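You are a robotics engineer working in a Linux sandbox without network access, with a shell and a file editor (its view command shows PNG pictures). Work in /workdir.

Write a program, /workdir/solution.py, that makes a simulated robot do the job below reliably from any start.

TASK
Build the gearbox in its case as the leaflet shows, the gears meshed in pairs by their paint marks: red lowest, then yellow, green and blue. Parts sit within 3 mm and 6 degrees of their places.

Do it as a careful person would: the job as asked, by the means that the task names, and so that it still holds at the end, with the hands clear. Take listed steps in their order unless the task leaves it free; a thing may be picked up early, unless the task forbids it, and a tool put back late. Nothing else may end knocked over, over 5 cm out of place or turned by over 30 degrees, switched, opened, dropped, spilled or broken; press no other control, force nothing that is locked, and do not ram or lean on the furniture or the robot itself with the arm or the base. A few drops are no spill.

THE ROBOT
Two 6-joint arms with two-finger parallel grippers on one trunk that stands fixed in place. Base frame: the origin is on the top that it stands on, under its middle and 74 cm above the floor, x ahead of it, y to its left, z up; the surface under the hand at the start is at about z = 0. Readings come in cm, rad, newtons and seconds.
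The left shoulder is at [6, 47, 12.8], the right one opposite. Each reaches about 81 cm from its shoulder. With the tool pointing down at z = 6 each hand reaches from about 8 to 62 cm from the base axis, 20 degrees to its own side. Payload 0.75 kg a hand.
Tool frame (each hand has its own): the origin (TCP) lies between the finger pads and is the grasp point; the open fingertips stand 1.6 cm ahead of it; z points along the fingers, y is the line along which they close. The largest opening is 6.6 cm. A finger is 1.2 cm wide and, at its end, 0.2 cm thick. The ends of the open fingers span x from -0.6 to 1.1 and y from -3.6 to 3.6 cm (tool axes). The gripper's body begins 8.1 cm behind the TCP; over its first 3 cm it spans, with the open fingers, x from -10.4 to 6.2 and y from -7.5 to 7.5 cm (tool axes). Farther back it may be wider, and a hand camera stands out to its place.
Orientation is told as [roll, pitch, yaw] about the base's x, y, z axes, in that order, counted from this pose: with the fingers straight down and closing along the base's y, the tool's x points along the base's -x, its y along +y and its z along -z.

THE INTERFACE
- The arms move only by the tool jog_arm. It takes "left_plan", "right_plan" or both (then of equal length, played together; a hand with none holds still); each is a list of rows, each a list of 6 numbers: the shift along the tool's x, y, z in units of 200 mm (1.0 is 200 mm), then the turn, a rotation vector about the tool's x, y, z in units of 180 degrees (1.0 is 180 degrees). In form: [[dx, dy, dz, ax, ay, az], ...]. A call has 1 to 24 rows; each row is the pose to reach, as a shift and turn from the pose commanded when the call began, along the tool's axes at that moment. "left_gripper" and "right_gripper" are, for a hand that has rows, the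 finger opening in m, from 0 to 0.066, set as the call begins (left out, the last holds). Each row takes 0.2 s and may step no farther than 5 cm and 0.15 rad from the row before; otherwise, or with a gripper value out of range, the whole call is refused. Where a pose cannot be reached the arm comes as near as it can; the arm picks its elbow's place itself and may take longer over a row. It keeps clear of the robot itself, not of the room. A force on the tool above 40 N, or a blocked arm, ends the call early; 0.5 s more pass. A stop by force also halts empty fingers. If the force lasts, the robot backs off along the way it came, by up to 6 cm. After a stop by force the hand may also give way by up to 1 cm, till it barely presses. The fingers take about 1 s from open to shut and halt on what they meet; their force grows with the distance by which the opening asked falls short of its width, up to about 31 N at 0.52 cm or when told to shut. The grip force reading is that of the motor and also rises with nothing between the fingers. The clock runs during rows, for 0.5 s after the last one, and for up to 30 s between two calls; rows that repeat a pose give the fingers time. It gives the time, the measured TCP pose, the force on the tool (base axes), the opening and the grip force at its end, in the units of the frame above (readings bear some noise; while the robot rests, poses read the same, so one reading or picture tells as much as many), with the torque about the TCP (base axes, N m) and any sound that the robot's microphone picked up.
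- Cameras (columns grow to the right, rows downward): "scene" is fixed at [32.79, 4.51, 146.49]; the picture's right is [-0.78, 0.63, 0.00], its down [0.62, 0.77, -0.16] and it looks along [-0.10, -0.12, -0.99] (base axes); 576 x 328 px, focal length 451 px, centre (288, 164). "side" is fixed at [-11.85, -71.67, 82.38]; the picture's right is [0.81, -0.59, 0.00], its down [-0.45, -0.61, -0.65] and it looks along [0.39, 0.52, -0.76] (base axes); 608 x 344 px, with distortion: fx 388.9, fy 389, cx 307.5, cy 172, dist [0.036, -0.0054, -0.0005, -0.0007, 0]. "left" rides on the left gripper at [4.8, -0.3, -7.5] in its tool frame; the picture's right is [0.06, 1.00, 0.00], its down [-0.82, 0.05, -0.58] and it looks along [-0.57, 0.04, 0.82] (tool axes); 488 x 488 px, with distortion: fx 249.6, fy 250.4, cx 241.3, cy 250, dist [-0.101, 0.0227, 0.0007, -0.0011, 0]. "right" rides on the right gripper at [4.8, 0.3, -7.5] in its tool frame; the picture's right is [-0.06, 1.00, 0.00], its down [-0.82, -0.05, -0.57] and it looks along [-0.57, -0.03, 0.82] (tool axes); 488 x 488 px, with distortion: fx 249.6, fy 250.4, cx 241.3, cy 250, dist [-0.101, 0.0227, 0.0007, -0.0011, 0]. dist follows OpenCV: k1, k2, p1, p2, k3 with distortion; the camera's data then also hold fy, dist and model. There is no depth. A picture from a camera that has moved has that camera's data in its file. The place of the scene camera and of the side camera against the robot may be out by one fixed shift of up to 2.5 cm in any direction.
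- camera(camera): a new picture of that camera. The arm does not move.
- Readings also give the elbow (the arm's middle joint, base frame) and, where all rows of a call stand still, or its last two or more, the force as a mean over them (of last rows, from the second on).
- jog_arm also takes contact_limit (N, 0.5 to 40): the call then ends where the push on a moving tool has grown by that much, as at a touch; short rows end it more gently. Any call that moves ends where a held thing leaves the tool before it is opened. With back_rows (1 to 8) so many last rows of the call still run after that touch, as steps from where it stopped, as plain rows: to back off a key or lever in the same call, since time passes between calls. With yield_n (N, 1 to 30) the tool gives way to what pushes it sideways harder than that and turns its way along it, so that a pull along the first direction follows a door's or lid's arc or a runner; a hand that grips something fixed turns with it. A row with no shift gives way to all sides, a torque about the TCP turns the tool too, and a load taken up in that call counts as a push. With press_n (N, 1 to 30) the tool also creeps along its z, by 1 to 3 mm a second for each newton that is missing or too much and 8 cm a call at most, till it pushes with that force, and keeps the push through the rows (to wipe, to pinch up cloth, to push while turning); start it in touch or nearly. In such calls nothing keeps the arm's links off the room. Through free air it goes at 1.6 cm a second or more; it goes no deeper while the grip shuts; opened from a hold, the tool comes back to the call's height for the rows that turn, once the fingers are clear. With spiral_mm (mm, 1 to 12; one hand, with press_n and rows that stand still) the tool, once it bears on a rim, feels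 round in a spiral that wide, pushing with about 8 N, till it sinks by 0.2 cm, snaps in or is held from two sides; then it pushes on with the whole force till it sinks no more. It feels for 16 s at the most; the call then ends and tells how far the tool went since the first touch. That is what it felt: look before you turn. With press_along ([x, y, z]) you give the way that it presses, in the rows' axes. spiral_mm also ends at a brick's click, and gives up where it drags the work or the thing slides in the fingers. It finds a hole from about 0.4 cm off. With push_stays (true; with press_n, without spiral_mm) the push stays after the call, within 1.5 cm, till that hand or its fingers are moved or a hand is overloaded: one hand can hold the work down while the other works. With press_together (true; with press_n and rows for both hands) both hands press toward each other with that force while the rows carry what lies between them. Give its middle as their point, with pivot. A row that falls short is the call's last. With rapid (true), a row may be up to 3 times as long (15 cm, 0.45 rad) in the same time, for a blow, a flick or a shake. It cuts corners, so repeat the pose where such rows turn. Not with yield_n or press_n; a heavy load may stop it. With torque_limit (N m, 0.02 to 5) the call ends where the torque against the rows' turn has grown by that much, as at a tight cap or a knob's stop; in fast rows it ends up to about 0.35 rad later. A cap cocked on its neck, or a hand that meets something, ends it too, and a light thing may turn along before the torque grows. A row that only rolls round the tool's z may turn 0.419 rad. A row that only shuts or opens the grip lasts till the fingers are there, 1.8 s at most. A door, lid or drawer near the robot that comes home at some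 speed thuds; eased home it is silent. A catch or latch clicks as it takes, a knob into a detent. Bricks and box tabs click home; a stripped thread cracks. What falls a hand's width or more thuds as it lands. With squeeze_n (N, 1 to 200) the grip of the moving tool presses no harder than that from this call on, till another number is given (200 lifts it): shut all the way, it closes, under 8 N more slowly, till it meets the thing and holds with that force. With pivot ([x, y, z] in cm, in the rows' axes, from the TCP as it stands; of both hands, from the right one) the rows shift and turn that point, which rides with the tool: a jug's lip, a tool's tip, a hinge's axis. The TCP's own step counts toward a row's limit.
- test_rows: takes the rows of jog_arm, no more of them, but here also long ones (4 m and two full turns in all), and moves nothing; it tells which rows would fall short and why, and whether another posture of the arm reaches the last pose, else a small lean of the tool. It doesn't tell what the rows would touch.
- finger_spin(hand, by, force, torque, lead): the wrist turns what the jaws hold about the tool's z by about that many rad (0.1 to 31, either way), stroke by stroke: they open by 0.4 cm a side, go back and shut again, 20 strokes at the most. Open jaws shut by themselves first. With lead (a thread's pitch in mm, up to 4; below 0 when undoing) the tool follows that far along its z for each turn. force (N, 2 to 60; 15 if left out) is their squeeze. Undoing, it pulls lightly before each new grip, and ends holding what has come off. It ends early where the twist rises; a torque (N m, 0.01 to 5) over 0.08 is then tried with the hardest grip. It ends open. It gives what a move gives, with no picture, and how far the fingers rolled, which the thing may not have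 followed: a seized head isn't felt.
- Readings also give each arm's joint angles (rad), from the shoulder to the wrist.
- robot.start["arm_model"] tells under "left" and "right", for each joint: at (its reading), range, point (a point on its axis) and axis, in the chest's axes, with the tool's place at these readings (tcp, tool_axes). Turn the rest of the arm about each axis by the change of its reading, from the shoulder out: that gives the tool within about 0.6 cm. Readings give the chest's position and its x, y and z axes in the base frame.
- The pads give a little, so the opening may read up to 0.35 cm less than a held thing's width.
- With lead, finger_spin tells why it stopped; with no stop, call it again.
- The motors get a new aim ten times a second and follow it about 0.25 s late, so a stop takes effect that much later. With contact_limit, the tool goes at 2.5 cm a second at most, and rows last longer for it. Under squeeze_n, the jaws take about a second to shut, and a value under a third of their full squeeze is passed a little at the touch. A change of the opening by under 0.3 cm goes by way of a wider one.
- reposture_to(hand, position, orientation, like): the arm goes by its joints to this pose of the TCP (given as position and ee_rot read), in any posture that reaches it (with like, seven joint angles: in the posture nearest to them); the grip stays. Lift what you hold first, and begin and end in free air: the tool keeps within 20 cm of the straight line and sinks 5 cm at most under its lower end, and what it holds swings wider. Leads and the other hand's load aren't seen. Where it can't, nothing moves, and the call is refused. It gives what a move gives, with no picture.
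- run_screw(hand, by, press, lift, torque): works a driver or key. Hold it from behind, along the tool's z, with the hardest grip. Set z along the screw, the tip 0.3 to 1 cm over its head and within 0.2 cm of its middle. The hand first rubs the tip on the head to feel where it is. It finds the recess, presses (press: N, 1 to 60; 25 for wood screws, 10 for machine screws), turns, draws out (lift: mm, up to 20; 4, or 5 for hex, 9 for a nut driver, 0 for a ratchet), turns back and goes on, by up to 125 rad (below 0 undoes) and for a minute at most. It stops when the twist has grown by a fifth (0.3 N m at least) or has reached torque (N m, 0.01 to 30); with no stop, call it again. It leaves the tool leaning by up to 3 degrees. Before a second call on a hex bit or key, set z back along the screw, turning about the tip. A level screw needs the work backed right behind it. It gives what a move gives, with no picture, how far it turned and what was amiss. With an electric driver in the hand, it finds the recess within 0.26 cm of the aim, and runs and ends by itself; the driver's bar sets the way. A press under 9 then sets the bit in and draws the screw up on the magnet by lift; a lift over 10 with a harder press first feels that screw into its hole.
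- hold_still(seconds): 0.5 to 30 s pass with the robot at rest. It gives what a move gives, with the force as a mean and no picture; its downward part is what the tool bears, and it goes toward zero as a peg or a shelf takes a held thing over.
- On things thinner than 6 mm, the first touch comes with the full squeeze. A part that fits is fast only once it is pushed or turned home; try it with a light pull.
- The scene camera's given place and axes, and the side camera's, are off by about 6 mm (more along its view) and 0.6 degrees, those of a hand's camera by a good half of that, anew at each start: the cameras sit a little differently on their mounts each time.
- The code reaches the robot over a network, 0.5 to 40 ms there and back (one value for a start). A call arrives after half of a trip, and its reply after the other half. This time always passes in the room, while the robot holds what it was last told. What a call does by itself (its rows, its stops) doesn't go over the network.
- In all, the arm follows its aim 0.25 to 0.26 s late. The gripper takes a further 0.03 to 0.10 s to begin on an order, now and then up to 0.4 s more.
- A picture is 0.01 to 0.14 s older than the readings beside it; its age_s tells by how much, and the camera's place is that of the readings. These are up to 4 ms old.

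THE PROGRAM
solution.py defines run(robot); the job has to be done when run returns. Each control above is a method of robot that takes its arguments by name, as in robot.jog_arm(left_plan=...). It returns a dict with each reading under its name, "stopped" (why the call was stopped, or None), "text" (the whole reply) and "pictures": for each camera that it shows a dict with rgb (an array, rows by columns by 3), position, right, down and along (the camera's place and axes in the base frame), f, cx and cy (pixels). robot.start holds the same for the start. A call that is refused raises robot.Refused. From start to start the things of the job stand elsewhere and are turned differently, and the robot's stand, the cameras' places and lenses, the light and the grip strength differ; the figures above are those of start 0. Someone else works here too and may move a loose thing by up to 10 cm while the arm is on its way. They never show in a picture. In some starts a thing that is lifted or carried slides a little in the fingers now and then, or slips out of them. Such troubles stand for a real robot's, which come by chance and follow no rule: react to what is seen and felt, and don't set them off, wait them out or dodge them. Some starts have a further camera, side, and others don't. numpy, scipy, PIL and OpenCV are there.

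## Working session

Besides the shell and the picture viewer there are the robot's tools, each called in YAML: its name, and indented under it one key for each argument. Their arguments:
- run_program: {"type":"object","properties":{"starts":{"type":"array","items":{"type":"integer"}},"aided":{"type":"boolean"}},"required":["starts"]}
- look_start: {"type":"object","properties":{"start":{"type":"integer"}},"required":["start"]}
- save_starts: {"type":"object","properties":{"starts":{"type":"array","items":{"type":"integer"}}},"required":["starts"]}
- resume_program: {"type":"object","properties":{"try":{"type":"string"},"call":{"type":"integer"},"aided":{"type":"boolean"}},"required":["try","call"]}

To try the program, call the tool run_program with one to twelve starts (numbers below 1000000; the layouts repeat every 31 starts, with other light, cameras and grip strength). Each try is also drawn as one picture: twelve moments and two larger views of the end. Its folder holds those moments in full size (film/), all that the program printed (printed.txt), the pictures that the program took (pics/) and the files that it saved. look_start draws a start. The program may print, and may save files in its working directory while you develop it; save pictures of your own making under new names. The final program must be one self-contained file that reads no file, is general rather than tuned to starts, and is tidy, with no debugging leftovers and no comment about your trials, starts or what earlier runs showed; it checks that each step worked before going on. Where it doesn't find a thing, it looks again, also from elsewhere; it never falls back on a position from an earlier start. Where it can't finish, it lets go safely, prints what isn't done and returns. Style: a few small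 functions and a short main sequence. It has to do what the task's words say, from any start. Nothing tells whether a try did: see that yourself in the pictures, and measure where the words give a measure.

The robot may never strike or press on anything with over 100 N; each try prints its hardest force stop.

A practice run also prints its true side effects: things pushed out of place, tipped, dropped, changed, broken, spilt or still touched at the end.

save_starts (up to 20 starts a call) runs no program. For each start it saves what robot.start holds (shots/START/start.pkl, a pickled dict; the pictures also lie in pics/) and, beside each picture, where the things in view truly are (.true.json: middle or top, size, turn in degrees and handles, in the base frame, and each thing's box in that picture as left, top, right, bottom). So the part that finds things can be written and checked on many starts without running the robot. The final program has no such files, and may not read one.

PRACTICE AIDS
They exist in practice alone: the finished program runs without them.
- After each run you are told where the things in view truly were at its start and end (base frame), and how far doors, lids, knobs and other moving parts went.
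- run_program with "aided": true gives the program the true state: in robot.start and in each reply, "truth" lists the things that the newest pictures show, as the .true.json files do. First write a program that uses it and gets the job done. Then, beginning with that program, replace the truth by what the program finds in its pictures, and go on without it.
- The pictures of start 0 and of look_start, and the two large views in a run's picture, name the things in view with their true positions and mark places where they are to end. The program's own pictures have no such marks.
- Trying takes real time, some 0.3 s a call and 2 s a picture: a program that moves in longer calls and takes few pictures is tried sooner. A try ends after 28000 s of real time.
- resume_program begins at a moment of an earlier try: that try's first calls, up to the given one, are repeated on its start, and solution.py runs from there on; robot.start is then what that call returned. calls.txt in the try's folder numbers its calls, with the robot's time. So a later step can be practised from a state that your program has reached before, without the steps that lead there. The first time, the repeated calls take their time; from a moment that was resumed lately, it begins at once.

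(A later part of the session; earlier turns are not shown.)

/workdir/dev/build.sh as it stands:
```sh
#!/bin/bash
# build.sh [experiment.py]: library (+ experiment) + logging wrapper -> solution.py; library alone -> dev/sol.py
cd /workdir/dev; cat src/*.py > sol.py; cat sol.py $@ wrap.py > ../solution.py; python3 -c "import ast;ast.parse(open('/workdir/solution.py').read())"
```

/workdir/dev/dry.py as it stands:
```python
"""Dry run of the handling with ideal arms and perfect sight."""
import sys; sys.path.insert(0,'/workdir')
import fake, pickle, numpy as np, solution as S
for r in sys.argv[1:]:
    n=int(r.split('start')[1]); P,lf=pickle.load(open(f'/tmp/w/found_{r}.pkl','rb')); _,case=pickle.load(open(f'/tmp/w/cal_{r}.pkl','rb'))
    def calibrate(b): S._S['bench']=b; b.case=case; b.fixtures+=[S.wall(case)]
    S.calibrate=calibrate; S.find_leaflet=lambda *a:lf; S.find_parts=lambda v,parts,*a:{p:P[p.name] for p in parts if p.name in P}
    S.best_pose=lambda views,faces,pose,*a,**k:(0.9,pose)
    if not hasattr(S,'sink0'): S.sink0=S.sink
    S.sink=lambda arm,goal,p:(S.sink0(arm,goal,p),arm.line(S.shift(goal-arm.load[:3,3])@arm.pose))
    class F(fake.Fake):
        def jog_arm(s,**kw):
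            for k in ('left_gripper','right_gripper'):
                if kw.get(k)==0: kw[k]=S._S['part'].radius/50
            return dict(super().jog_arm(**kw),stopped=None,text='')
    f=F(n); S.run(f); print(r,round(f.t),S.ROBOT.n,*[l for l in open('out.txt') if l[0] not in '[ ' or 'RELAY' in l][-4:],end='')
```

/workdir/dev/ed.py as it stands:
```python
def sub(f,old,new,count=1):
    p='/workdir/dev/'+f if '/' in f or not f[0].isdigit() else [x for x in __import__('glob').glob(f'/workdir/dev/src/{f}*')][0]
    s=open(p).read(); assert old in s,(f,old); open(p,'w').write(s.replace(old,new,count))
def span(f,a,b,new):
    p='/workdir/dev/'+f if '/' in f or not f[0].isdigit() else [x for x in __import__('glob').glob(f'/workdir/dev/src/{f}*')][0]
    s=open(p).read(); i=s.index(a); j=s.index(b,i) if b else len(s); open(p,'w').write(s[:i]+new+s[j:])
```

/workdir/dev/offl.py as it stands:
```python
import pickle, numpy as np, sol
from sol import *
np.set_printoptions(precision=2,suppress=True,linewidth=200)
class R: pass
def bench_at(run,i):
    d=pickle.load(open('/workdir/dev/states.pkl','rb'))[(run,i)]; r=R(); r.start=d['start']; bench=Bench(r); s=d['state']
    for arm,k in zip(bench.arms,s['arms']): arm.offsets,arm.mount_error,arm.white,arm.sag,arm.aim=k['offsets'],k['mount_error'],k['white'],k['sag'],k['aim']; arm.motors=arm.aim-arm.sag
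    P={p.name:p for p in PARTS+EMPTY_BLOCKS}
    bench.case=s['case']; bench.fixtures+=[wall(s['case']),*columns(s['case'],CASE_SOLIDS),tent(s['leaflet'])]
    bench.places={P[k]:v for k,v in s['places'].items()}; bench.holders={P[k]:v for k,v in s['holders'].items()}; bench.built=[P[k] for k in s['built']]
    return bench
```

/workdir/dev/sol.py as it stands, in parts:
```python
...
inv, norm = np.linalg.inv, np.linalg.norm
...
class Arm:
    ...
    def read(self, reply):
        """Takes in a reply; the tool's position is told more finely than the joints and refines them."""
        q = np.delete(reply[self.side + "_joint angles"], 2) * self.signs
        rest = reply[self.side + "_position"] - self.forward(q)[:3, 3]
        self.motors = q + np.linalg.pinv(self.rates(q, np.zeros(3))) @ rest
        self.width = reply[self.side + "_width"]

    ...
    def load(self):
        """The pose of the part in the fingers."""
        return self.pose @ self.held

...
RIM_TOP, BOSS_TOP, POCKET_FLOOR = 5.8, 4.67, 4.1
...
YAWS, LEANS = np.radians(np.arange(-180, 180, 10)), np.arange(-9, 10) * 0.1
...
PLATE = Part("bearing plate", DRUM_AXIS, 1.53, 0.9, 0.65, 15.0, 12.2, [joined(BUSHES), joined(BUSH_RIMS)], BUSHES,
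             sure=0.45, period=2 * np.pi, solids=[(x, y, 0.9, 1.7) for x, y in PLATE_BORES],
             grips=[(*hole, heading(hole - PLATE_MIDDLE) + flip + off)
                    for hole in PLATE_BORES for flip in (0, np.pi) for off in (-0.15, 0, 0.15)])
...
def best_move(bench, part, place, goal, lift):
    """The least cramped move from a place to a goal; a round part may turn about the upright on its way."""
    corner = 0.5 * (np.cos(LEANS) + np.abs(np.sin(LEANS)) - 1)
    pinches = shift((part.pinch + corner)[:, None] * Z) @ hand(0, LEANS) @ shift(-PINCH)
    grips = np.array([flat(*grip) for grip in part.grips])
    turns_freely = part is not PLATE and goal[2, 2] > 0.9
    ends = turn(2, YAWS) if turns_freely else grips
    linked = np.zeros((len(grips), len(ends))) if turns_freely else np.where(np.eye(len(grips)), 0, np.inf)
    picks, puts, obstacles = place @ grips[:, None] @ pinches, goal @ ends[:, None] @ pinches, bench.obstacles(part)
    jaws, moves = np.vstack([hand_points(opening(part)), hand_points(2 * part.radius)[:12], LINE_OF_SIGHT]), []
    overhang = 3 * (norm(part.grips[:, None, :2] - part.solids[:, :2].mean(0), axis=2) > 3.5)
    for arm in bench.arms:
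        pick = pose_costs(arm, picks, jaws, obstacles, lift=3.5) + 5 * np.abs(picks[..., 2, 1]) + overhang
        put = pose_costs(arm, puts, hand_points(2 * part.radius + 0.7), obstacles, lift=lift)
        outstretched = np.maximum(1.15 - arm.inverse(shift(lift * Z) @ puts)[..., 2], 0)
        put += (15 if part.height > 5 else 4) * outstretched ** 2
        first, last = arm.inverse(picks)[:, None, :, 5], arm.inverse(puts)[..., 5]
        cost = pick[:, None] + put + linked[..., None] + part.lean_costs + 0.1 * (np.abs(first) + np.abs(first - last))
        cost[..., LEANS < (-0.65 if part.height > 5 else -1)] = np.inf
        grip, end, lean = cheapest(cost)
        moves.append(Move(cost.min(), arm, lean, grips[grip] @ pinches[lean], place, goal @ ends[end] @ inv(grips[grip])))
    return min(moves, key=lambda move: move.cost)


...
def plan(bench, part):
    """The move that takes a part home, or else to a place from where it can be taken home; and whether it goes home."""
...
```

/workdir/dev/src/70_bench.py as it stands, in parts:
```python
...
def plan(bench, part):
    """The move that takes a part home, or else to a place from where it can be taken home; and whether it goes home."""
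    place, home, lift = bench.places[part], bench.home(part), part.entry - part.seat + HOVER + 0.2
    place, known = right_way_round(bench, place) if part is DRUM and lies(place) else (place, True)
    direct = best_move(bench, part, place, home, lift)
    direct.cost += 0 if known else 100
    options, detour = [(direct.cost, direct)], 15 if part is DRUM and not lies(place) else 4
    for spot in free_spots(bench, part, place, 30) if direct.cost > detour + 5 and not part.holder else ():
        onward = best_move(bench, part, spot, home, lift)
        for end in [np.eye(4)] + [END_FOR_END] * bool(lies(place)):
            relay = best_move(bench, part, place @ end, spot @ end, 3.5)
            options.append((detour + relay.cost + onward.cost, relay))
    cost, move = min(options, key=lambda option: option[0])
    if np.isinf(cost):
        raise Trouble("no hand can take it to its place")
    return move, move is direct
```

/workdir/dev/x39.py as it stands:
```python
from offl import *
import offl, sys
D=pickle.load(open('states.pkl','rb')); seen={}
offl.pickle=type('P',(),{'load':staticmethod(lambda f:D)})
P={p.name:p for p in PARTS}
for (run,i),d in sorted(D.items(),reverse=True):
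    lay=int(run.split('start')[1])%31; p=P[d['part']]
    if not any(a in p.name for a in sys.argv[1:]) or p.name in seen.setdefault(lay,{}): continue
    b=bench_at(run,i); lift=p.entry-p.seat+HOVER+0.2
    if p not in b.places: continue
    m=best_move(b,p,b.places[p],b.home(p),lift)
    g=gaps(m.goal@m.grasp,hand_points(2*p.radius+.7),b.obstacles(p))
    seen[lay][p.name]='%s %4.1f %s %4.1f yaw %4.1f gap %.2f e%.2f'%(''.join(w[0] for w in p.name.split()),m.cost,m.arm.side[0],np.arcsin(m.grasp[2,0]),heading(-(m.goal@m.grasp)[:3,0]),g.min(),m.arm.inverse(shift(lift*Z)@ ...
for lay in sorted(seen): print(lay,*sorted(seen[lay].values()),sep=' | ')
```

```bash
cd /workdir/dev; cat > /tmp/e4.py <<'E'
from ed import *
sub('70','''    overhang = 3 * (norm(part.grips[:, None, :2] - part.solids[:, :2].mean(0), axis=2) > 3.5)
''','''    overhang = 3 * (norm(part.grips[:, None, :2] - part.solids[:, :2].mean(0), axis=2) > 3.5) * (goal[2, 3] > RIM_TOP)
''')
E
PYTHONPATH=$PYTHONPATH:. python3 /tmp/e4.py && ./build.sh spy.py; cat > /tmp/t2.py <<'E'
from offl import *
D=pickle.load(open('states.pkl','rb'))
for (run,i),d in D.items():
    if d['part']=='bearing plate' and run in('034_start127','033_start70','030_start47','030_start65'):
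        b=bench_at(run,i); m,h=plan(b,PLATE); print(run,m.cost,m.arm.side,LEANS[m.lean],m.grasp[:2,3],h)
E
PYTHONPATH=$PYTHONPATH:. python3 /tmp/t2.py; python3 x39.py yellow washer | cut -c1-200 | awk 'NR%3==0'; cd /tmp/w; PYTHONPATH=$PYTHONPATH:/workdir/dev python3 /workdir/dev/dry.py 013_start8 013_start29
```

```text
030_start47 0.11524997219759808 right -0.1 [-0.14  0.  ] False
030_start65 0.5793330486730186 right -0.4 [ 0.2  -0.01] False
033_start70 8.354420254364568 right -0.6000000000000001 [-0.41 -0.05] True
034_start127 0.5288679014637239 right -0.4 [ 0.2  -0.01] False
2 | lsw  2.4 r  0.3 yaw -1.6 gap 0.60 e1.01 | ssw  3.6 l  0.1 yaw -1.6 gap 0.60 e1.01 | ymig  1.3 l -0.2 yaw -1.6 gap 0.69 e1.34 | ymog  1.1 r -0.3 yaw  1.4 gap 0.60 e1.01
5 | lsw  2.8 r  0.4 yaw -1.6 gap 0.60 e0.95 | ssw  2.0 l  0.1 yaw  1.6 gap 0.60 e1.09 | ymig  1.4 l -0.3 yaw -1.6 gap 0.70 e1.28 | ymog  1.4 r -0.4 yaw  1.4 gap 0.60 e0.97
8 | lsw  2.5 r  0.3 yaw -1.6 gap 0.60 e0.90 | ssw  2.9 l  0.3 yaw  1.7 gap 0.60 e0.83 | ymig  2.7 l -0.5 yaw -1.6 gap 0.64 e1.03 | ymog  1.1 r -0.4 yaw  1.4 gap 0.60 e1.07
11 | lsw  2.1 r  0.2 yaw -1.6 gap 0.60 e1.15 | ssw  2.1 l  0.2 yaw  1.4 gap 0.60 e1.10 | ymig  1.3 l -0.2 yaw -1.6 gap 0.69 e1.10 | ymog  0.8 r -0.2 yaw  1.6 gap 0.60 e1.12
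14 | lsw  1.9 r  0.1 yaw  1.6 gap 0.60 e1.10 | ssw  4.7 l  0.5 yaw  2.4 gap 0.60 e0.76 | ymig  2.1 r -0.2 yaw  1.6 gap 0.69 e1.16 | ymog  0.9 r -0.1 yaw  1.6 gap 0.60 e1.29
17 | lsw  2.1 r  0.2 yaw -1.4 gap 0.60 e1.02 | ssw  1.8 l  0.1 yaw -1.6 gap 0.60 e1.18 | ymig  1.3 l -0.2 yaw -1.6 gap 0.68 e1.49 | ymog  1.1 r -0.2 yaw  1.6 gap 0.60 e1.02
20 | lsw  2.6 r  0.3 yaw -1.7 gap 0.60 e0.91 | ssw  2.7 l  0.3 yaw  1.7 gap 0.60 e0.84 | ymig  1.6 l -0.5 yaw -1.6 gap 0.62 e1.04 | ymog  1.2 r -0.4 yaw  1.4 gap 0.60 e1.03
23 | lsw  2.6 r  0.3 yaw -1.8 gap 0.60 e0.93 | ssw  2.8 l  0.4 yaw  1.7 gap 0.60 e0.96 | ymig  1.7 l -0.5 yaw -1.6 gap 0.64 e0.99 | ymog  1.3 r -0.4 yaw  1.4 gap 0.60 e1.04
26 | lsw  2.6 r  0.3 yaw -1.8 gap 0.60 e0.89 | ssw  2.9 l  0.4 yaw  1.7 gap 0.60 e0.96 | ymig  1.9 l -0.5 yaw -1.6 gap 0.67 e0.99 | ymog  1.2 r -0.4 yaw  1.4 gap 0.60 e1.01
30 | lsw  2.0 r  0.1 yaw -1.4 gap 0.60 e1.21 | ssw  2.0 l -0.0 yaw -1.6 gap 0.60 e0.98 | ymig  1.8 l -0.2 yaw -1.6 gap 0.70 e1.24 | ymog  0.8 r -0.1 yaw  1.6 gap 0.60 e1.20
013_start8 883 608 The gearbox is built.
013_start29 881 609 The gearbox is built.
```

```bash
cd /workdir/dev; sed -i 's/direct.cost > detour + 5 and/direct.cost > detour + 3 and/' src/70_bench.py; ./build.sh spy.py; cat > x40.py <<'E'
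import glob,re,collections,sys
C=collections.defaultdict(list)
for f in sorted(sum((glob.glob(f'/workdir/runs/{r}_start*/out.txt') for r in sys.argv[2:]),[])):
    for blk in open(f).read().split('=====')[1:]:
        if sys.argv[1] not in blk.split('\n')[0]: continue
        for seg in blk.split('] plan ')[1:2]:
            lean=float(seg.split()[2]); tr=re.findall(r'\nThe (?!gearbox)[^:]*: (.{18})',seg)
            C[lean+0.0].append(str(seg.count('  sink'))+(f"({f.split('/')[-2][1:3]}/{f.split('/')[-2][9:]} {tr[0]})" if tr else ''))
for k in sorted(C): print(k,*C[k])
E
python3 x40.py washer 027 030 033 034; python3 x40.py "ball" 030 033 034
```

```text
0.0 1 1 1 1 1 1
0.1 1 1 1 1 1 1 1 1 1 1 1 1(33/59 the right hand doe) 0(33/60 the fingers shut o) 1(33/62 the right hand doe) 1(33/66 the right hand doe) 1 1(33/90 the right hand doe) 1 1 1 1 1 1 1
0.2 1 1 5(33/66 it cannot be put t) 1 1 1 1
0.3 1 1 1 1 1 1 1 1 1 1 1 1 1 1 1 1 1 1 1 1 1 1 1 2 1 1 1 1 1 1 1 1 1 1 1 1
0.4 1 1 1 1 1
0.5 1 1 1
0.6 1 1 3 1 1
-0.6 1
-0.5 1 1 11(33/51 it does not go hom)
-0.4 2 1 2 1 1 2
-0.3 1 1 1 1 0(34/131 the right arm was ) 1 1 1
-0.2 1 1 1 1 1 1 1 1 0(30/56 it is no longer wh) 1 1 1 1 1(33/86 the right arm was ) 1 1 1 1 1
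-0.1 1 0(30/59 it is not in the f) 0(30/60 the right arm was ) 0(30/65 it is no longer wh) 1 1 3(33/60 it cannot be put t) 1 1 1 1 2 1 1 1 1 0(34/131 it is no longer wh) 0(34/134 it is no longer wh) 1 1 1 1 1
0.0 1 1
0.1 0(30/58 the right arm was )
0.2 1 1 1 1 1 1
0.4 1 1
0.5 1
```

run_program:
  starts: [182,158,163,172,160,178,183,169,174,168,175,155]
  aided: true

```text
start 182: the program ran to its end; ended at 1615 s after 957 calls; force stops 0; side effects: none; picture: runs/035_start182/film.png
truly, at the start (base frame, cm): small ball bearing middle [15.5, -4.5, 0.6], turned 97.0 degrees; input shaft middle [41.9, 7.8, 7.0], turned -101.0 degrees; red marked input gear middle [30.5, 0.1, 0.9], turned 19.0 degrees; yellow marked input gear middle [26.2, 7.2, 0.9], turned -64.0 degrees; green marked input gear middle [32.9, 14.8, 0.9], turned -106.0 degrees; blue marked input gear middle [24.1, 16.5, 0.9], turned 121.0 degrees; small shaft washer middle [25.8, 26.5, 1.5], turned -81.0 degrees; large ball bearing middle [25.5, -44.4, 0.6], turned 144.0 degrees; output shaft middle [44.2, -27.5, 6.4], turned -95.0 degrees; red marked output gear middle [10.7, -30.7, 0.9], turned -150.0 degrees; yellow marked output gear middle [34.6, -39.2, 0.9], turned -104.0 degrees; green marked output gear middle [20.6, -19.1, 0.9], turned -145.0 degrees; blue marked output gear middle [46.3, -16.8, 0.9], turned -95.0 degrees; large shaft washer middle [38.3, -56.3, 1.5], turned -75.0 degrees; selector drum middle [39.9, -5.2, 5.1], turned 126.0 degrees; bearing plate middle [57.6, -48.2, 0.5], turned -44.0 degrees
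truly, at the end (base frame, cm): small ball bearing middle [32.0, -12.8, 4.7], turned 76.0 degrees; input shaft middle [32.0, -12.8, 8.4], turned -146.0 degrees; red marked input gear middle [32.0, -12.8, 6.1], turned -66.0 degrees; yellow marked input gear middle [31.9, -12.8, 7.8], turned 140.0 degrees; green marked input gear middle [31.9, -12.7, 9.5], turned -74.0 degrees; blue marked input gear middle [31.9, -12.7, 11.2], turned 136.0 degrees; small shaft washer middle [32.0, -12.8, 12.1], turned -135.0 degrees; large ball bearing middle [32.0, -17.2, 4.7], turned -164.0 degrees; output shaft middle [32.0, -17.2, 7.8], turned -72.0 degrees; red marked output gear middle [32.0, -17.2, 6.1], turned 161.0 degrees; yellow marked output gear middle [32.0, -17.2, 7.8], turned -61.0 degrees; green marked output gear middle [32.0, -17.2, 9.5], turned -63.0 degrees; blue marked output gear middle [32.0, -17.1, 11.2], turned -176.0 degrees; selector drum middle [37.6, -14.2, 8.2], turned -114.0 degrees; bearing plate middle [34.6, -15.0, 12.6], turned -90.0 degrees; washer rest middle [38.3, -56.3, 0.7], turned -75.0 degrees

start 158: the program ran to its end; ended at 1330 s after 787 calls; force stops 0; side effects: none; picture: runs/035_start158/film.png
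truly, at the start (base frame, cm): small ball bearing middle [25.3, 11.9, 0.6], turned 147.0 degrees; input shaft middle [52.2, 21.1, 7.0], turned -79.0 degrees; red marked input gear middle [39.6, 27.4, 0.9], turned -135.0 degrees; yellow marked input gear middle [15.9, 14.4, 0.9], turned -110.0 degrees; green marked input gear middle [29.2, 34.6, 0.9], turned 1.0 degrees; blue marked input gear middle [22.0, 36.1, 0.9], turned -75.0 degrees; small shaft washer middle [38.1, 36.4, 1.5], turned -104.0 degrees; large ball bearing middle [45.1, -18.2, 0.6], turned 18.0 degrees; output shaft middle [54.7, -10.1, 6.4], turned -87.0 degrees; red marked output gear middle [17.2, -25.0, 0.9], turned 51.0 degrees; yellow marked output gear middle [33.6, -22.9, 0.9], turned -59.0 degrees; green marked output gear middle [22.5, -2.6, 0.9], turned -140.0 degrees; blue marked output gear middle [37.3, -10.7, 0.9], turned -22.0 degrees; large shaft washer middle [42.1, -25.7, 1.5], turned -90.0 degrees; selector drum middle [65.4, 49.6, 5.1], turned -77.0 degrees; bearing plate middle [68.9, -22.9, 0.5], turned 111.0 degrees
truly, at the end (base frame, cm): small ball bearing middle [42.0, 12.2, 4.7], turned 156.0 degrees; input shaft middle [42.0, 12.2, 8.4], turned -124.0 degrees; red marked input gear middle [42.0, 12.2, 6.1], turned -144.0 degrees; yellow marked input gear middle [42.0, 12.2, 7.8], turned -95.0 degrees; green marked input gear middle [42.0, 12.2, 9.5], turned -62.0 degrees; blue marked input gear middle [42.0, 12.2, 11.2], turned -102.0 degrees; small shaft washer middle [42.0, 12.2, 12.1], turned 180.0 degrees; output shaft middle [42.0, 7.8, 7.8], turned -49.0 degrees; red marked output gear middle [42.0, 7.8, 6.1], turned -1.0 degrees; yellow marked output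 gear middle [42.0, 7.8, 7.8], turned 29.0 degrees; green marked output gear middle [42.0, 7.8, 9.5], turned -158.0 degrees; blue marked output gear middle [42.0, 7.8, 11.2], turned -53.0 degrees; selector drum middle [47.6, 10.8, 8.2], turned -63.0 degrees; bearing plate middle [44.7, 9.9, 12.6], turned -90.0 degrees; washer rest middle [38.1, 36.4, 0.7], turned -104.0 degrees; drum block middle [52.5, 42.0, 1.2], turned -90.0 degrees

start 163: the program ran to its end; ended at 1353 s after 809 calls; force stops 0; side effects: none; picture: runs/035_start163/film.png
truly, at the start (base frame, cm): small ball bearing middle [21.4, 43.8, 0.6], turned 94.0 degrees; input shaft middle [50.9, 11.5, 7.0], turned -87.0 degrees; red marked input gear middle [39.2, 20.3, 0.9], turned -34.0 degrees; yellow marked input gear middle [34.2, 10.2, 0.9], turned 62.0 degrees; green marked input gear middle [35.1, 31.1, 0.9], turned 86.0 degrees; blue marked input gear middle [24.6, 30.0, 0.9], turned 147.0 degrees; small shaft washer middle [45.7, 40.3, 1.5], turned -90.0 degrees; large ball bearing middle [48.5, -47.3, 0.6], turned -146.0 degrees; output shaft middle [51.7, -12.8, 6.4], turned -109.0 degrees; red marked output gear middle [22.1, -34.6, 0.9], turned 88.0 degrees; yellow marked output gear middle [46.5, -25.2, 0.9], turned -55.0 degrees; green marked output gear middle [14.4, -11.2, 0.9], turned -32.0 degrees; blue marked output gear middle [37.9, -15.9, 0.9], turned 87.0 degrees; large shaft washer middle [30.3, -31.9, 1.5], turned -78.0 degrees; selector drum middle [16.5, 7.8, 5.1], turned -124.0 degrees; bearing plate middle [58.7, -26.3, 0.5], turned 22.0 degrees
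truly, at the end (base frame, cm): small ball bearing middle [42.0, 2.2, 4.7], turned -166.0 degrees; input shaft middle [42.0, 2.3, 8.4], turned -104.0 degrees; red marked input gear middle [42.0, 2.2, 6.1], turned -40.0 degrees; yellow marked input gear middle [42.0, 2.3, 7.8], turned -5.0 degrees; green marked input gear middle [42.0, 2.3, 9.5], turned 73.0 degrees; blue marked input gear middle [42.0, 2.3, 11.2], turned 145.0 degrees; small shaft washer middle [42.0, 2.3, 12.1], turned 10.0 degrees; large ball bearing middle [42.0, -2.2, 4.7], turned -70.0 degrees; output shaft middle [42.0, -2.2, 7.8], turned -102.0 degrees; red marked output gear middle [42.0, -2.2, 6.1], turned -22.0 degrees; yellow marked output gear middle [42.0, -2.2, 7.8], turned -24.0 degrees; green marked output gear middle [42.0, -2.1, 9.5], turned -64.0 degrees; blue marked output gear middle [42.0, -2.1, 11.2], turned 96.0 degrees; large shaft washer middle [42.0, -2.1, 12.1], turned 179.0 degrees; selector drum middle [47.6, 0.8, 8.2], turned -147.0 degrees; bearing plate middle [44.7, 0.0, 12.6], turned -91.0 degrees

start 172: the program ran to its end; ended at 1165 s after 702 calls; force stops 0; side effects: none; picture: runs/035_start172/film.png
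truly, at the start (base frame, cm): small ball bearing middle [18.5, 54.9, 0.6], turned -176.0 degrees; input shaft middle [38.1, 21.3, 7.0], turned -92.0 degrees; red marked input gear middle [27.2, 21.2, 0.9], turned -12.0 degrees; yellow marked input gear middle [10.1, 17.1, 0.9], turned -170.0 degrees; green marked input gear middle [19.9, 35.7, 0.9], turned -101.0 degrees; blue marked input gear middle [3.2, 31.6, 0.9], turned -7.0 degrees; small shaft washer middle [27.4, 43.5, 1.5], turned -96.0 degrees; large ball bearing middle [42.0, -39.6, 0.6], turned 85.0 degrees; output shaft middle [36.9, -6.3, 6.4], turned -85.0 degrees; red marked output gear middle [14.2, -18.9, 0.9], turned 49.0 degrees; yellow marked output gear middle [27.6, -25.2, 0.9], turned -106.0 degrees; green marked output gear middle [10.3, 7.1, 0.9], turned 33.0 degrees; blue marked output gear middle [22.7, -13.5, 0.9], turned 70.0 degrees; large shaft washer middle [32.0, -33.3, 1.5], turned -115.0 degrees; selector drum middle [29.7, 27.7, 5.1], turned -55.0 degrees; bearing plate middle [44.0, -27.6, 0.5], turned -79.0 degrees
truly, at the end (base frame, cm): small ball bearing middle [27.0, 7.2, 4.7], turned 67.0 degrees; input shaft middle [27.0, 7.3, 8.4], turned -114.0 degrees; red marked input gear middle [27.0, 7.3, 6.1], turned 179.0 degrees; yellow marked input gear middle [27.0, 7.3, 7.8], turned -162.0 degrees; green marked input gear middle [27.0, 7.3, 9.5], turned -119.0 degrees; blue marked input gear middle [27.0, 7.4, 11.2], turned 10.0 degrees; small shaft washer middle [27.0, 7.3, 12.1], turned -180.0 degrees; large ball bearing middle [27.0, 2.8, 4.7], turned 144.0 degrees; output shaft middle [27.0, 2.9, 7.8], turned -71.0 degrees; red marked output gear middle [27.0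, 2.9, 6.1], turned 21.0 degrees; yellow marked output gear middle [27.0, 2.9, 7.8], turned -106.0 degrees; green marked output gear middle [27.0, 2.9, 9.5], turned -68.0 degrees; blue marked output gear middle [27.0, 2.9, 11.2], turned 83.0 degrees; large shaft washer middle [26.9, 2.9, 12.1], turned -172.0 degrees; selector drum middle [32.6, 5.8, 8.2], turned -55.0 degrees; bearing plate middle [29.7, 5.0, 12.6], turned -91.0 degrees

start 160: the program ran to its end; ended at 1265 s after 742 calls; force stops 0; side effects: none; picture: runs/035_start160/film.png
truly, at the start (base frame, cm): small ball bearing middle [19.1, 36.9, 0.6], turned 98.0 degrees; input shaft middle [45.3, 26.4, 7.0], turned -72.0 degrees; red marked input gear middle [44.7, 16.4, 0.9], turned 37.0 degrees; yellow marked input gear middle [26.4, 13.4, 0.9], turned 137.0 degrees; green marked input gear middle [24.9, 24.9, 0.9], turned -117.0 degrees; blue marked input gear middle [9.6, 22.9, 0.9], turned -90.0 degrees; small shaft washer middle [38.0, 36.6, 1.5], turned -110.0 degrees; large ball bearing middle [19.7, -30.7, 0.6], turned 88.0 degrees; output shaft middle [48.8, -20.0, 6.4], turned -110.0 degrees; red marked output gear middle [18.2, -22.6, 0.9], turned -92.0 degrees; yellow marked output gear middle [30.5, -19.0, 0.9], turned -137.0 degrees; green marked output gear middle [21.9, 3.8, 0.9], turned -165.0 degrees; blue marked output gear middle [45.5, -3.1, 0.9], turned -89.0 degrees; large shaft washer middle [33.2, -33.8, 1.5], turned -102.0 degrees; selector drum middle [49.4, 46.9, 1.9], turned -6.0 degrees; bearing plate middle [48.0, -32.8, 0.5], turned -152.0 degrees
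truly, at the end (base frame, cm): small ball bearing middle [37.0, 7.2, 4.7], turned 48.0 degrees; input shaft middle [37.0, 7.3, 8.4], turned -102.0 degrees; red marked input gear middle [37.0, 7.3, 6.1], turned 158.0 degrees; yellow marked input gear middle [37.0, 7.3, 7.8], turned 75.0 degrees; green marked input gear middle [37.0, 7.3, 9.5], turned -125.0 degrees; blue marked input gear middle [37.0, 7.3, 11.2], turned -65.0 degrees; small shaft washer middle [36.9, 7.3, 12.1], turned -177.0 degrees; large ball bearing middle [37.0, 2.8, 4.7], turned 97.0 degrees; output shaft middle [37.0, 2.9, 7.8], turned -75.0 degrees; red marked output gear middle [37.0, 2.8, 6.1], turned -123.0 degrees; yellow marked output gear middle [37.0, 2.9, 7.8], turned -142.0 degrees; green marked output gear middle [37.0, 2.9, 9.5], turned -111.0 degrees; blue marked output gear middle [37.0, 2.9, 11.2], turned -122.0 degrees; large shaft washer middle [37.0, 2.9, 12.1], turned 179.0 degrees; selector drum middle [42.6, 5.8, 8.2], turned 164.0 degrees; bearing plate middle [39.7, 5.0, 12.6], turned -90.0 degrees

start 178: the program ran to its end; ended at 710 s after 428 calls; force stops 0; side effects: none; picture: runs/035_start178/film.png
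truly, at the start (base frame, cm): small ball bearing middle [17.0, 29.4, 0.6], turned 92.0 degrees; input shaft middle [53.6, 21.9, 7.0], turned -68.0 degrees; red marked input gear middle [41.4, 12.6, 0.9], turned -164.0 degrees; yellow marked input gear middle [31.0, 24.0, 0.9], turned 107.0 degrees; green marked input gear middle [41.7, 30.5, 0.9], turned -66.0 degrees; blue marked input gear middle [39.4, 22.9, 0.9], turned -176.0 degrees; small shaft washer middle [33.6, 38.5, 1.5], turned -122.0 degrees; large ball bearing middle [27.6, -11.2, 0.6], turned -178.0 degrees; output shaft middle [49.8, -17.9, 6.4], turned -93.0 degrees; red marked output gear middle [20.3, -34.6, 0.9], turned 165.0 degrees; yellow marked output gear middle [28.7, -29.5, 0.9], turned -96.0 degrees; green marked output gear middle [42.6, -26.7, 0.9], turned -86.0 degrees; blue marked output gear middle [35.2, -17.2, 0.9], turned 105.0 degrees; large shaft washer middle [44.6, -41.9, 1.5], turned -118.0 degrees; selector drum middle [61.2, 29.3, 5.1], turned -90.0 degrees; bearing plate middle [56.8, -34.7, 0.5], turned 136.0 degrees
truly, at the end (base frame, cm): small ball bearing middle [42.0, 2.2, 4.7], turned 93.0 degrees; input shaft middle [41.9, 2.3, 8.4], turned -95.0 degrees; red marked input gear middle [42.0, 2.3, 6.1], turned -147.0 degrees; yellow marked input gear middle [31.0, 24.0, 0.9], turned 107.0 degrees; green marked input gear middle [41.7, 30.5, 0.9], turned -66.0 degrees; blue marked input gear middle [39.4, 22.9, 0.9], turned -176.0 degrees; small shaft washer middle [33.6, 38.5, 1.5], turned -122.0 degrees; large ball bearing middle [42.0, -2.2, 4.7], turned -173.0 degrees; output shaft middle [42.0, -2.2, 7.8], turned -75.0 degrees; red marked output gear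 middle [11.8, -36.7, 0.9], turned 164.0 degrees; yellow marked output gear middle [28.7, -29.5, 0.9], turned -96.0 degrees; green marked output gear middle [42.6, -26.7, 0.9], turned -86.0 degrees; blue marked output gear middle [35.2, -17.2, 0.9], turned 105.0 degrees; large shaft washer middle [44.6, -41.9, 1.5], turned -118.0 degrees; selector drum middle [61.2, 29.3, 5.1], turned -90.0 degrees; bearing plate middle [56.8, -34.7, 0.5], turned 136.0 degrees

start 183: the program ran to its end; ended at 1209 s after 732 calls; force stops 0; side effects: none; picture: runs/035_start183/film.png
truly, at the start (base frame, cm): small ball bearing middle [11.2, 18.1, 0.6], turned 47.0 degrees; input shaft middle [41.9, -3.6, 7.0], turned -58.0 degrees; red marked input gear middle [31.6, 4.5, 0.9], turned -170.0 degrees; yellow marked input gear middle [16.6, -6.7, 0.9], turned 74.0 degrees; green marked input gear middle [22.3, 14.1, 0.9], turned -84.0 degrees; blue marked input gear middle [9.5, 6.0, 0.9], turned -8.0 degrees; small shaft washer middle [34.5, 16.2, 1.5], turned -87.0 degrees; large ball bearing middle [42.9, -56.3, 0.6], turned -107.0 degrees; output shaft middle [44.2, -29.7, 6.4], turned -57.0 degrees; red marked output gear middle [25.2, -36.2, 0.9], turned -9.0 degrees; yellow marked output gear middle [41.1, -46.2, 0.9], turned -169.0 degrees; green marked output gear middle [21.3, -25.2, 0.9], turned 106.0 degrees; blue marked output gear middle [31.8, -28.3, 0.9], turned 165.0 degrees; large shaft washer middle [22.5, -47.7, 1.5], turned -86.0 degrees; selector drum middle [24.5, 31.6, 5.1], turned 92.0 degrees; bearing plate middle [55.0, -51.3, 0.5], turned -149.0 degrees
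truly, at the end (base frame, cm): small ball bearing middle [32.0, -12.8, 4.7], turned 48.0 degrees; input shaft middle [32.0, -12.8, 8.4], turned -40.0 degrees; red marked input gear middle [32.0, -12.8, 6.1], turned 121.0 degrees; yellow marked input gear middle [32.0, -12.8, 7.8], turned 85.0 degrees; green marked input gear middle [32.0, -12.8, 9.5], turned -78.0 degrees; blue marked input gear middle [32.0, -12.8, 11.2], turned -97.0 degrees; small shaft washer middle [32.0, -12.7, 12.1], turned -124.0 degrees; large ball bearing middle [32.0, -17.2, 4.7], turned -36.0 degrees; output shaft middle [32.0, -17.2, 7.8], turned -30.0 degrees; red marked output gear middle [32.0, -17.2, 6.1], turned -25.0 degrees; yellow marked output gear middle [32.0, -17.2, 7.8], turned -108.0 degrees; green marked output gear middle [32.0, -17.2, 9.5], turned 167.0 degrees; blue marked output gear middle [32.0, -17.1, 11.2], turned 164.0 degrees; large shaft washer middle [32.0, -17.2, 12.1], turned 0.0 degrees; selector drum middle [37.6, -14.2, 8.2], turned 121.0 degrees; bearing plate middle [34.7, -15.0, 12.6], turned -91.0 degrees

start 169: the program ran to its end; ended at 1165 s after 682 calls; force stops 0; side effects: none; picture: runs/035_start169/film.png
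truly, at the start (base frame, cm): small ball bearing middle [57.9, 25.5, 0.6], turned -37.0 degrees; input shaft middle [49.3, 1.5, 7.0], turned -99.0 degrees; red marked input gear middle [35.2, 4.4, 0.9], turned -67.0 degrees; yellow marked input gear middle [26.5, -1.0, 0.9], turned -126.0 degrees; green marked input gear middle [37.8, 17.7, 0.9], turned 46.0 degrees; blue marked input gear middle [23.7, 16.3, 0.9], turned -68.0 degrees; small shaft washer middle [40.3, 26.3, 1.5], turned -88.0 degrees; large ball bearing middle [26.8, -56.1, 0.6], turned -45.0 degrees; output shaft middle [50.7, -32.2, 6.4], turned -97.0 degrees; red marked output gear middle [14.6, -29.0, 0.9], turned 104.0 degrees; yellow marked output gear middle [30.9, -33.8, 0.9], turned 73.0 degrees; green marked output gear middle [20.1, -15.7, 0.9], turned -49.0 degrees; blue marked output gear middle [38.8, -25.5, 0.9], turned -79.0 degrees; large shaft washer middle [37.7, -49.3, 1.5], turned -91.0 degrees; selector drum middle [36.3, 36.9, 5.1], turned -14.0 degrees; bearing plate middle [52.9, -45.2, 0.5], turned -179.0 degrees
truly, at the end (base frame, cm): small ball bearing middle [37.0, -7.8, 4.7], turned -67.0 degrees; input shaft middle [37.0, -7.7, 8.4], turned -150.0 degrees; red marked input gear middle [37.0, -7.8, 6.1], turned -43.0 degrees; yellow marked input gear middle [37.0, -7.7, 7.8], turned 169.0 degrees; green marked input gear middle [37.0, -7.7, 9.5], turned -45.0 degrees; blue marked input gear middle [37.0, -7.7, 11.2], turned -51.0 degrees; small shaft washer middle [37.0, -7.7, 12.1], turned -130.0 degrees; large ball bearing middle [37.0, -12.2, 4.7], turned 37.0 degrees; output shaft middle [37.0, -12.2, 7.8], turned -74.0 degrees; red marked output gear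 middle [37.0, -12.2, 6.1], turned 32.0 degrees; yellow marked output gear middle [37.0, -12.2, 7.8], turned 103.0 degrees; green marked output gear middle [37.0, -12.2, 9.5], turned -59.0 degrees; blue marked output gear middle [37.0, -12.2, 11.2], turned -63.0 degrees; large shaft washer middle [37.0, -12.2, 12.1], turned 0.0 degrees; selector drum middle [42.6, -9.2, 8.2], turned -21.0 degrees; bearing plate middle [39.7, -10.0, 12.6], turned -90.0 degrees

start 174: the program ran to its end; ended at 2394 s after 1357 calls; force stops 0; side effects: none; picture: runs/035_start174/film.png
truly, at the start (base frame, cm): small ball bearing middle [12.6, 15.7, 0.6], turned 20.0 degrees; input shaft middle [40.0, 21.8, 7.0], turned -127.0 degrees; red marked input gear middle [39.5, 11.7, 0.9], turned -84.0 degrees; yellow marked input gear middle [19.3, 3.4, 0.9], turned 3.0 degrees; green marked input gear middle [23.6, 24.7, 0.9], turned 120.0 degrees; blue marked input gear middle [14.8, 29.3, 0.9], turned 38.0 degrees; small shaft washer middle [31.5, 37.1, 1.5], turned -126.0 degrees; large ball bearing middle [35.7, -29.7, 0.6], turned -176.0 degrees; output shaft middle [39.0, -18.8, 6.4], turned -108.0 degrees; red marked output gear middle [12.0, -28.5, 0.9], turned 150.0 degrees; yellow marked output gear middle [55.1, -31.7, 0.9], turned -105.0 degrees; green marked output gear middle [22.4, -21.7, 0.9], turned -107.0 degrees; blue marked output gear middle [44.5, -30.8, 0.9], turned 114.0 degrees; large shaft washer middle [27.6, -39.9, 1.5], turned -79.0 degrees; selector drum middle [53.5, 31.7, 5.1], turned 66.0 degrees; bearing plate middle [15.5, -9.0, 0.5], turned 18.0 degrees
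truly, at the end (base frame, cm): small ball bearing middle [32.0, 2.2, 4.7], turned 31.0 degrees; input shaft middle [32.0, 2.3, 8.4], turned -158.0 degrees; red marked input gear middle [32.0, 2.3, 6.1], turned -51.0 degrees; yellow marked input gear middle [32.0, 2.3, 7.8], turned -68.0 degrees; green marked input gear middle [32.0, 2.3, 9.5], turned 93.0 degrees; blue marked input gear middle [32.0, 2.4, 11.2], turned 45.0 degrees; small shaft washer middle [31.8, 1.5, 13.3], turned -12.0 degrees; large ball bearing middle [32.0, -2.2, 4.7], turned -128.0 degrees; output shaft middle [32.0, -2.2, 7.8], turned -83.0 degrees; red marked output gear middle [32.0, -2.2, 6.1], turned 62.0 degrees; yellow marked output gear middle [32.0, -2.2, 7.8], turned -134.0 degrees; green marked output gear middle [32.0, -2.2, 9.5], turned -99.0 degrees; blue marked output gear middle [32.0, -2.2, 11.2], turned 153.0 degrees; large shaft washer middle [27.6, -39.9, 1.5], turned -79.0 degrees; selector drum middle [53.5, 31.7, 5.1], turned 66.0 degrees; bearing plate middle [15.5, -9.0, 0.5], turned 18.0 degrees

start 168: the program ran to its end; ended at 1104 s after 667 calls; force stops 0; side effects: none; picture: runs/035_start168/film.png
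truly, at the start (base frame, cm): small ball bearing middle [39.2, 38.4, 0.6], turned -174.0 degrees; input shaft middle [42.5, 21.5, 7.0], turned -90.0 degrees; red marked input gear middle [34.6, 15.3, 0.9], turned 141.0 degrees; yellow marked input gear middle [28.1, 14.8, 0.9], turned -11.0 degrees; green marked input gear middle [33.5, 30.5, 0.9], turned 40.0 degrees; blue marked input gear middle [14.8, 17.9, 0.9], turned -48.0 degrees; small shaft washer middle [23.0, 42.5, 1.5], turned -67.0 degrees; large ball bearing middle [33.0, -46.8, 0.6], turned -39.0 degrees; output shaft middle [42.1, -15.0, 6.4], turned -76.0 degrees; red marked output gear middle [9.0, -21.1, 0.9], turned -35.0 degrees; yellow marked output gear middle [25.8, -29.7, 0.9], turned -152.0 degrees; green marked output gear middle [22.1, -16.8, 0.9], turned 24.0 degrees; blue marked output gear middle [21.2, -4.5, 0.9], turned 71.0 degrees; selector drum middle [43.1, 13.5, 5.1], turned -25.0 degrees; bearing plate middle [48.8, -41.0, 0.5], turned 14.0 degrees; shaft block middle [42.1, -15.0, 1.5], turned -76.0 degrees
truly, at the end (base frame, cm): small ball bearing middle [32.0, 2.2, 4.7], turned 154.0 degrees; input shaft middle [32.0, 2.2, 8.4], turned -130.0 degrees; red marked input gear middle [32.0, 2.2, 6.1], turned 110.0 degrees; yellow marked input gear middle [32.0, 2.2, 7.8], turned -10.0 degrees; green marked input gear middle [32.0, 2.2, 9.5], turned -42.0 degrees; blue marked input gear middle [32.0, 2.2, 11.2], turned -44.0 degrees; small shaft washer middle [32.0, 2.2, 12.1], turned -9.0 degrees; large ball bearing middle [32.0, -2.2, 4.7], turned 33.0 degrees; output shaft middle [32.0, -2.2, 7.8], turned -63.0 degrees; yellow marked output gear middle [32.0,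 -2.2, 7.8], turned -135.0 degrees; green marked output gear middle [32.0, -2.2, 9.5], turned 34.0 degrees; blue marked output gear middle [32.0, -2.2, 11.2], turned 152.0 degrees; large shaft washer middle [32.0, -2.2, 12.1], turned -173.0 degrees; selector drum middle [37.6, 0.8, 8.2], turned -19.0 degrees; bearing plate middle [34.7, -0.1, 12.6], turned -90.0 degrees; washer rest middle [25.8, -38.1, 0.7], turned -89.0 degrees

start 175: the program ran to its end; ended at 1160 s after 683 calls; force stops 0; side effects: none; picture: runs/035_start175/film.png
truly, at the start (base frame, cm): small ball bearing middle [69.9, 27.8, 0.6], turned 67.0 degrees; input shaft middle [50.9, 15.3, 7.0], turned -91.0 degrees; red marked input gear middle [34.9, 15.0, 0.9], turned -82.0 degrees; yellow marked input gear middle [23.2, 12.6, 0.9], turned -55.0 degrees; green marked input gear middle [42.5, 30.1, 0.9], turned -108.0 degrees; blue marked input gear middle [32.1, 25.8, 0.9], turned 90.0 degrees; small shaft washer middle [42.2, 43.1, 1.5], turned -110.0 degrees; large ball bearing middle [50.5, -22.6, 0.6], turned -99.0 degrees; output shaft middle [50.2, -14.4, 6.4], turned -112.0 degrees; red marked output gear middle [16.1, -20.7, 0.9], turned -120.0 degrees; yellow marked output gear middle [48.5, -30.7, 0.9], turned 79.0 degrees; green marked output gear middle [31.6, -12.2, 0.9], turned -31.0 degrees; blue marked output gear middle [36.7, -21.4, 0.9], turned 12.0 degrees; large shaft washer middle [33.1, -36.7, 1.5], turned -85.0 degrees; selector drum middle [59.5, 25.9, 5.1], turned 7.0 degrees; bearing plate middle [57.1, -40.7, 0.5], turned -92.0 degrees
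truly, at the end (base frame, cm): small ball bearing middle [42.0, 2.2, 4.7], turned -8.0 degrees; input shaft middle [42.0, 2.2, 8.4], turned -113.0 degrees; red marked input gear middle [42.0, 2.2, 6.1], turned -91.0 degrees; yellow marked input gear middle [42.0, 2.2, 7.8], turned -27.0 degrees; green marked input gear middle [42.0, 2.3, 9.5], turned -143.0 degrees; blue marked input gear middle [42.0, 2.3, 11.2], turned 85.0 degrees; small shaft washer middle [42.0, 2.2, 12.1], turned -8.0 degrees; large ball bearing middle [42.0, -2.2, 4.7], turned -79.0 degrees; output shaft middle [42.0, -2.2, 7.8], turned -97.0 degrees; red marked output gear middle [42.0, -2.2, 6.1], turned -158.0 degrees; yellow marked output gear middle [42.0, -2.2, 7.8], turned 122.0 degrees; green marked output gear middle [42.0, -2.2, 9.5], turned 37.0 degrees; blue marked output gear middle [42.0, -2.1, 11.2], turned 22.0 degrees; large shaft washer middle [42.0, -2.2, 12.1], turned 180.0 degrees; selector drum middle [47.6, 0.8, 8.2], turned -29.0 degrees; bearing plate middle [44.7, 0.0, 12.6], turned -90.0 degrees

start 155: the program ran to its end; ended at 1153 s after 693 calls; force stops 0; side effects: none; picture: runs/035_start155/film.png
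truly, at the start (base frame, cm): small ball bearing middle [20.1, 4.8, 0.6], turned 76.0 degrees; input shaft middle [40.7, 5.2, 7.0], turned -89.0 degrees; red marked input gear middle [19.2, -3.1, 0.9], turned -32.0 degrees; yellow marked input gear middle [18.2, 16.2, 0.9], turned -136.0 degrees; green marked input gear middle [25.7, 21.5, 0.9], turned 75.0 degrees; blue marked input gear middle [7.8, 21.5, 0.9], turned -61.0 degrees; small shaft washer middle [26.4, 32.8, 1.5], turned -92.0 degrees; large ball bearing middle [20.3, -54.0, 0.6], turned 87.0 degrees; output shaft middle [33.0, -28.9, 6.4], turned -89.0 degrees; red marked output gear middle [16.0, -34.8, 0.9], turned 20.0 degrees; yellow marked output gear middle [28.4, -39.9, 0.9], turned 45.0 degrees; green marked output gear middle [14.1, -23.5, 0.9], turned 168.0 degrees; blue marked output gear middle [24.2, -21.2, 0.9], turned 103.0 degrees; large shaft washer middle [42.3, -52.6, 1.5], turned -99.0 degrees; selector drum middle [32.7, 9.6, 5.1], turned 167.0 degrees; bearing plate middle [46.3, -38.0, 0.5], turned 122.0 degrees
truly, at the end (base frame, cm): small ball bearing middle [32.0, -7.8, 4.7], turned 58.0 degrees; input shaft middle [32.0, -7.8, 8.4], turned -116.0 degrees; red marked input gear middle [32.0, -7.8, 6.1], turned -66.0 degrees; yellow marked input gear middle [32.0, -7.8, 7.8], turned -84.0 degrees; green marked input gear middle [32.0, -7.8, 9.5], turned 96.0 degrees; blue marked input gear middle [32.0, -7.8, 11.2], turned -1.0 degrees; small shaft washer middle [32.0, -7.8, 12.1], turned -10.0 degrees; large ball bearing middle [32.0, -12.2, 4.7], turned -163.0 degrees; output shaft middle [32.0, -12.2, 7.8], turned -79.0 degrees; red marked output gear middle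 [32.1, -12.2, 6.1], turned -135.0 degrees; yellow marked output gear middle [32.1, -12.2, 7.8], turned 94.0 degrees; green marked output gear middle [32.1, -12.2, 9.5], turned 159.0 degrees; blue marked output gear middle [32.1, -12.2, 11.2], turned 175.0 degrees; large shaft washer middle [32.1, -12.2, 12.1], turned -1.0 degrees; selector drum middle [37.6, -9.2, 8.2], turned -90.0 degrees; bearing plate middle [34.7, -10.0, 12.6], turned -90.0 degrees
```

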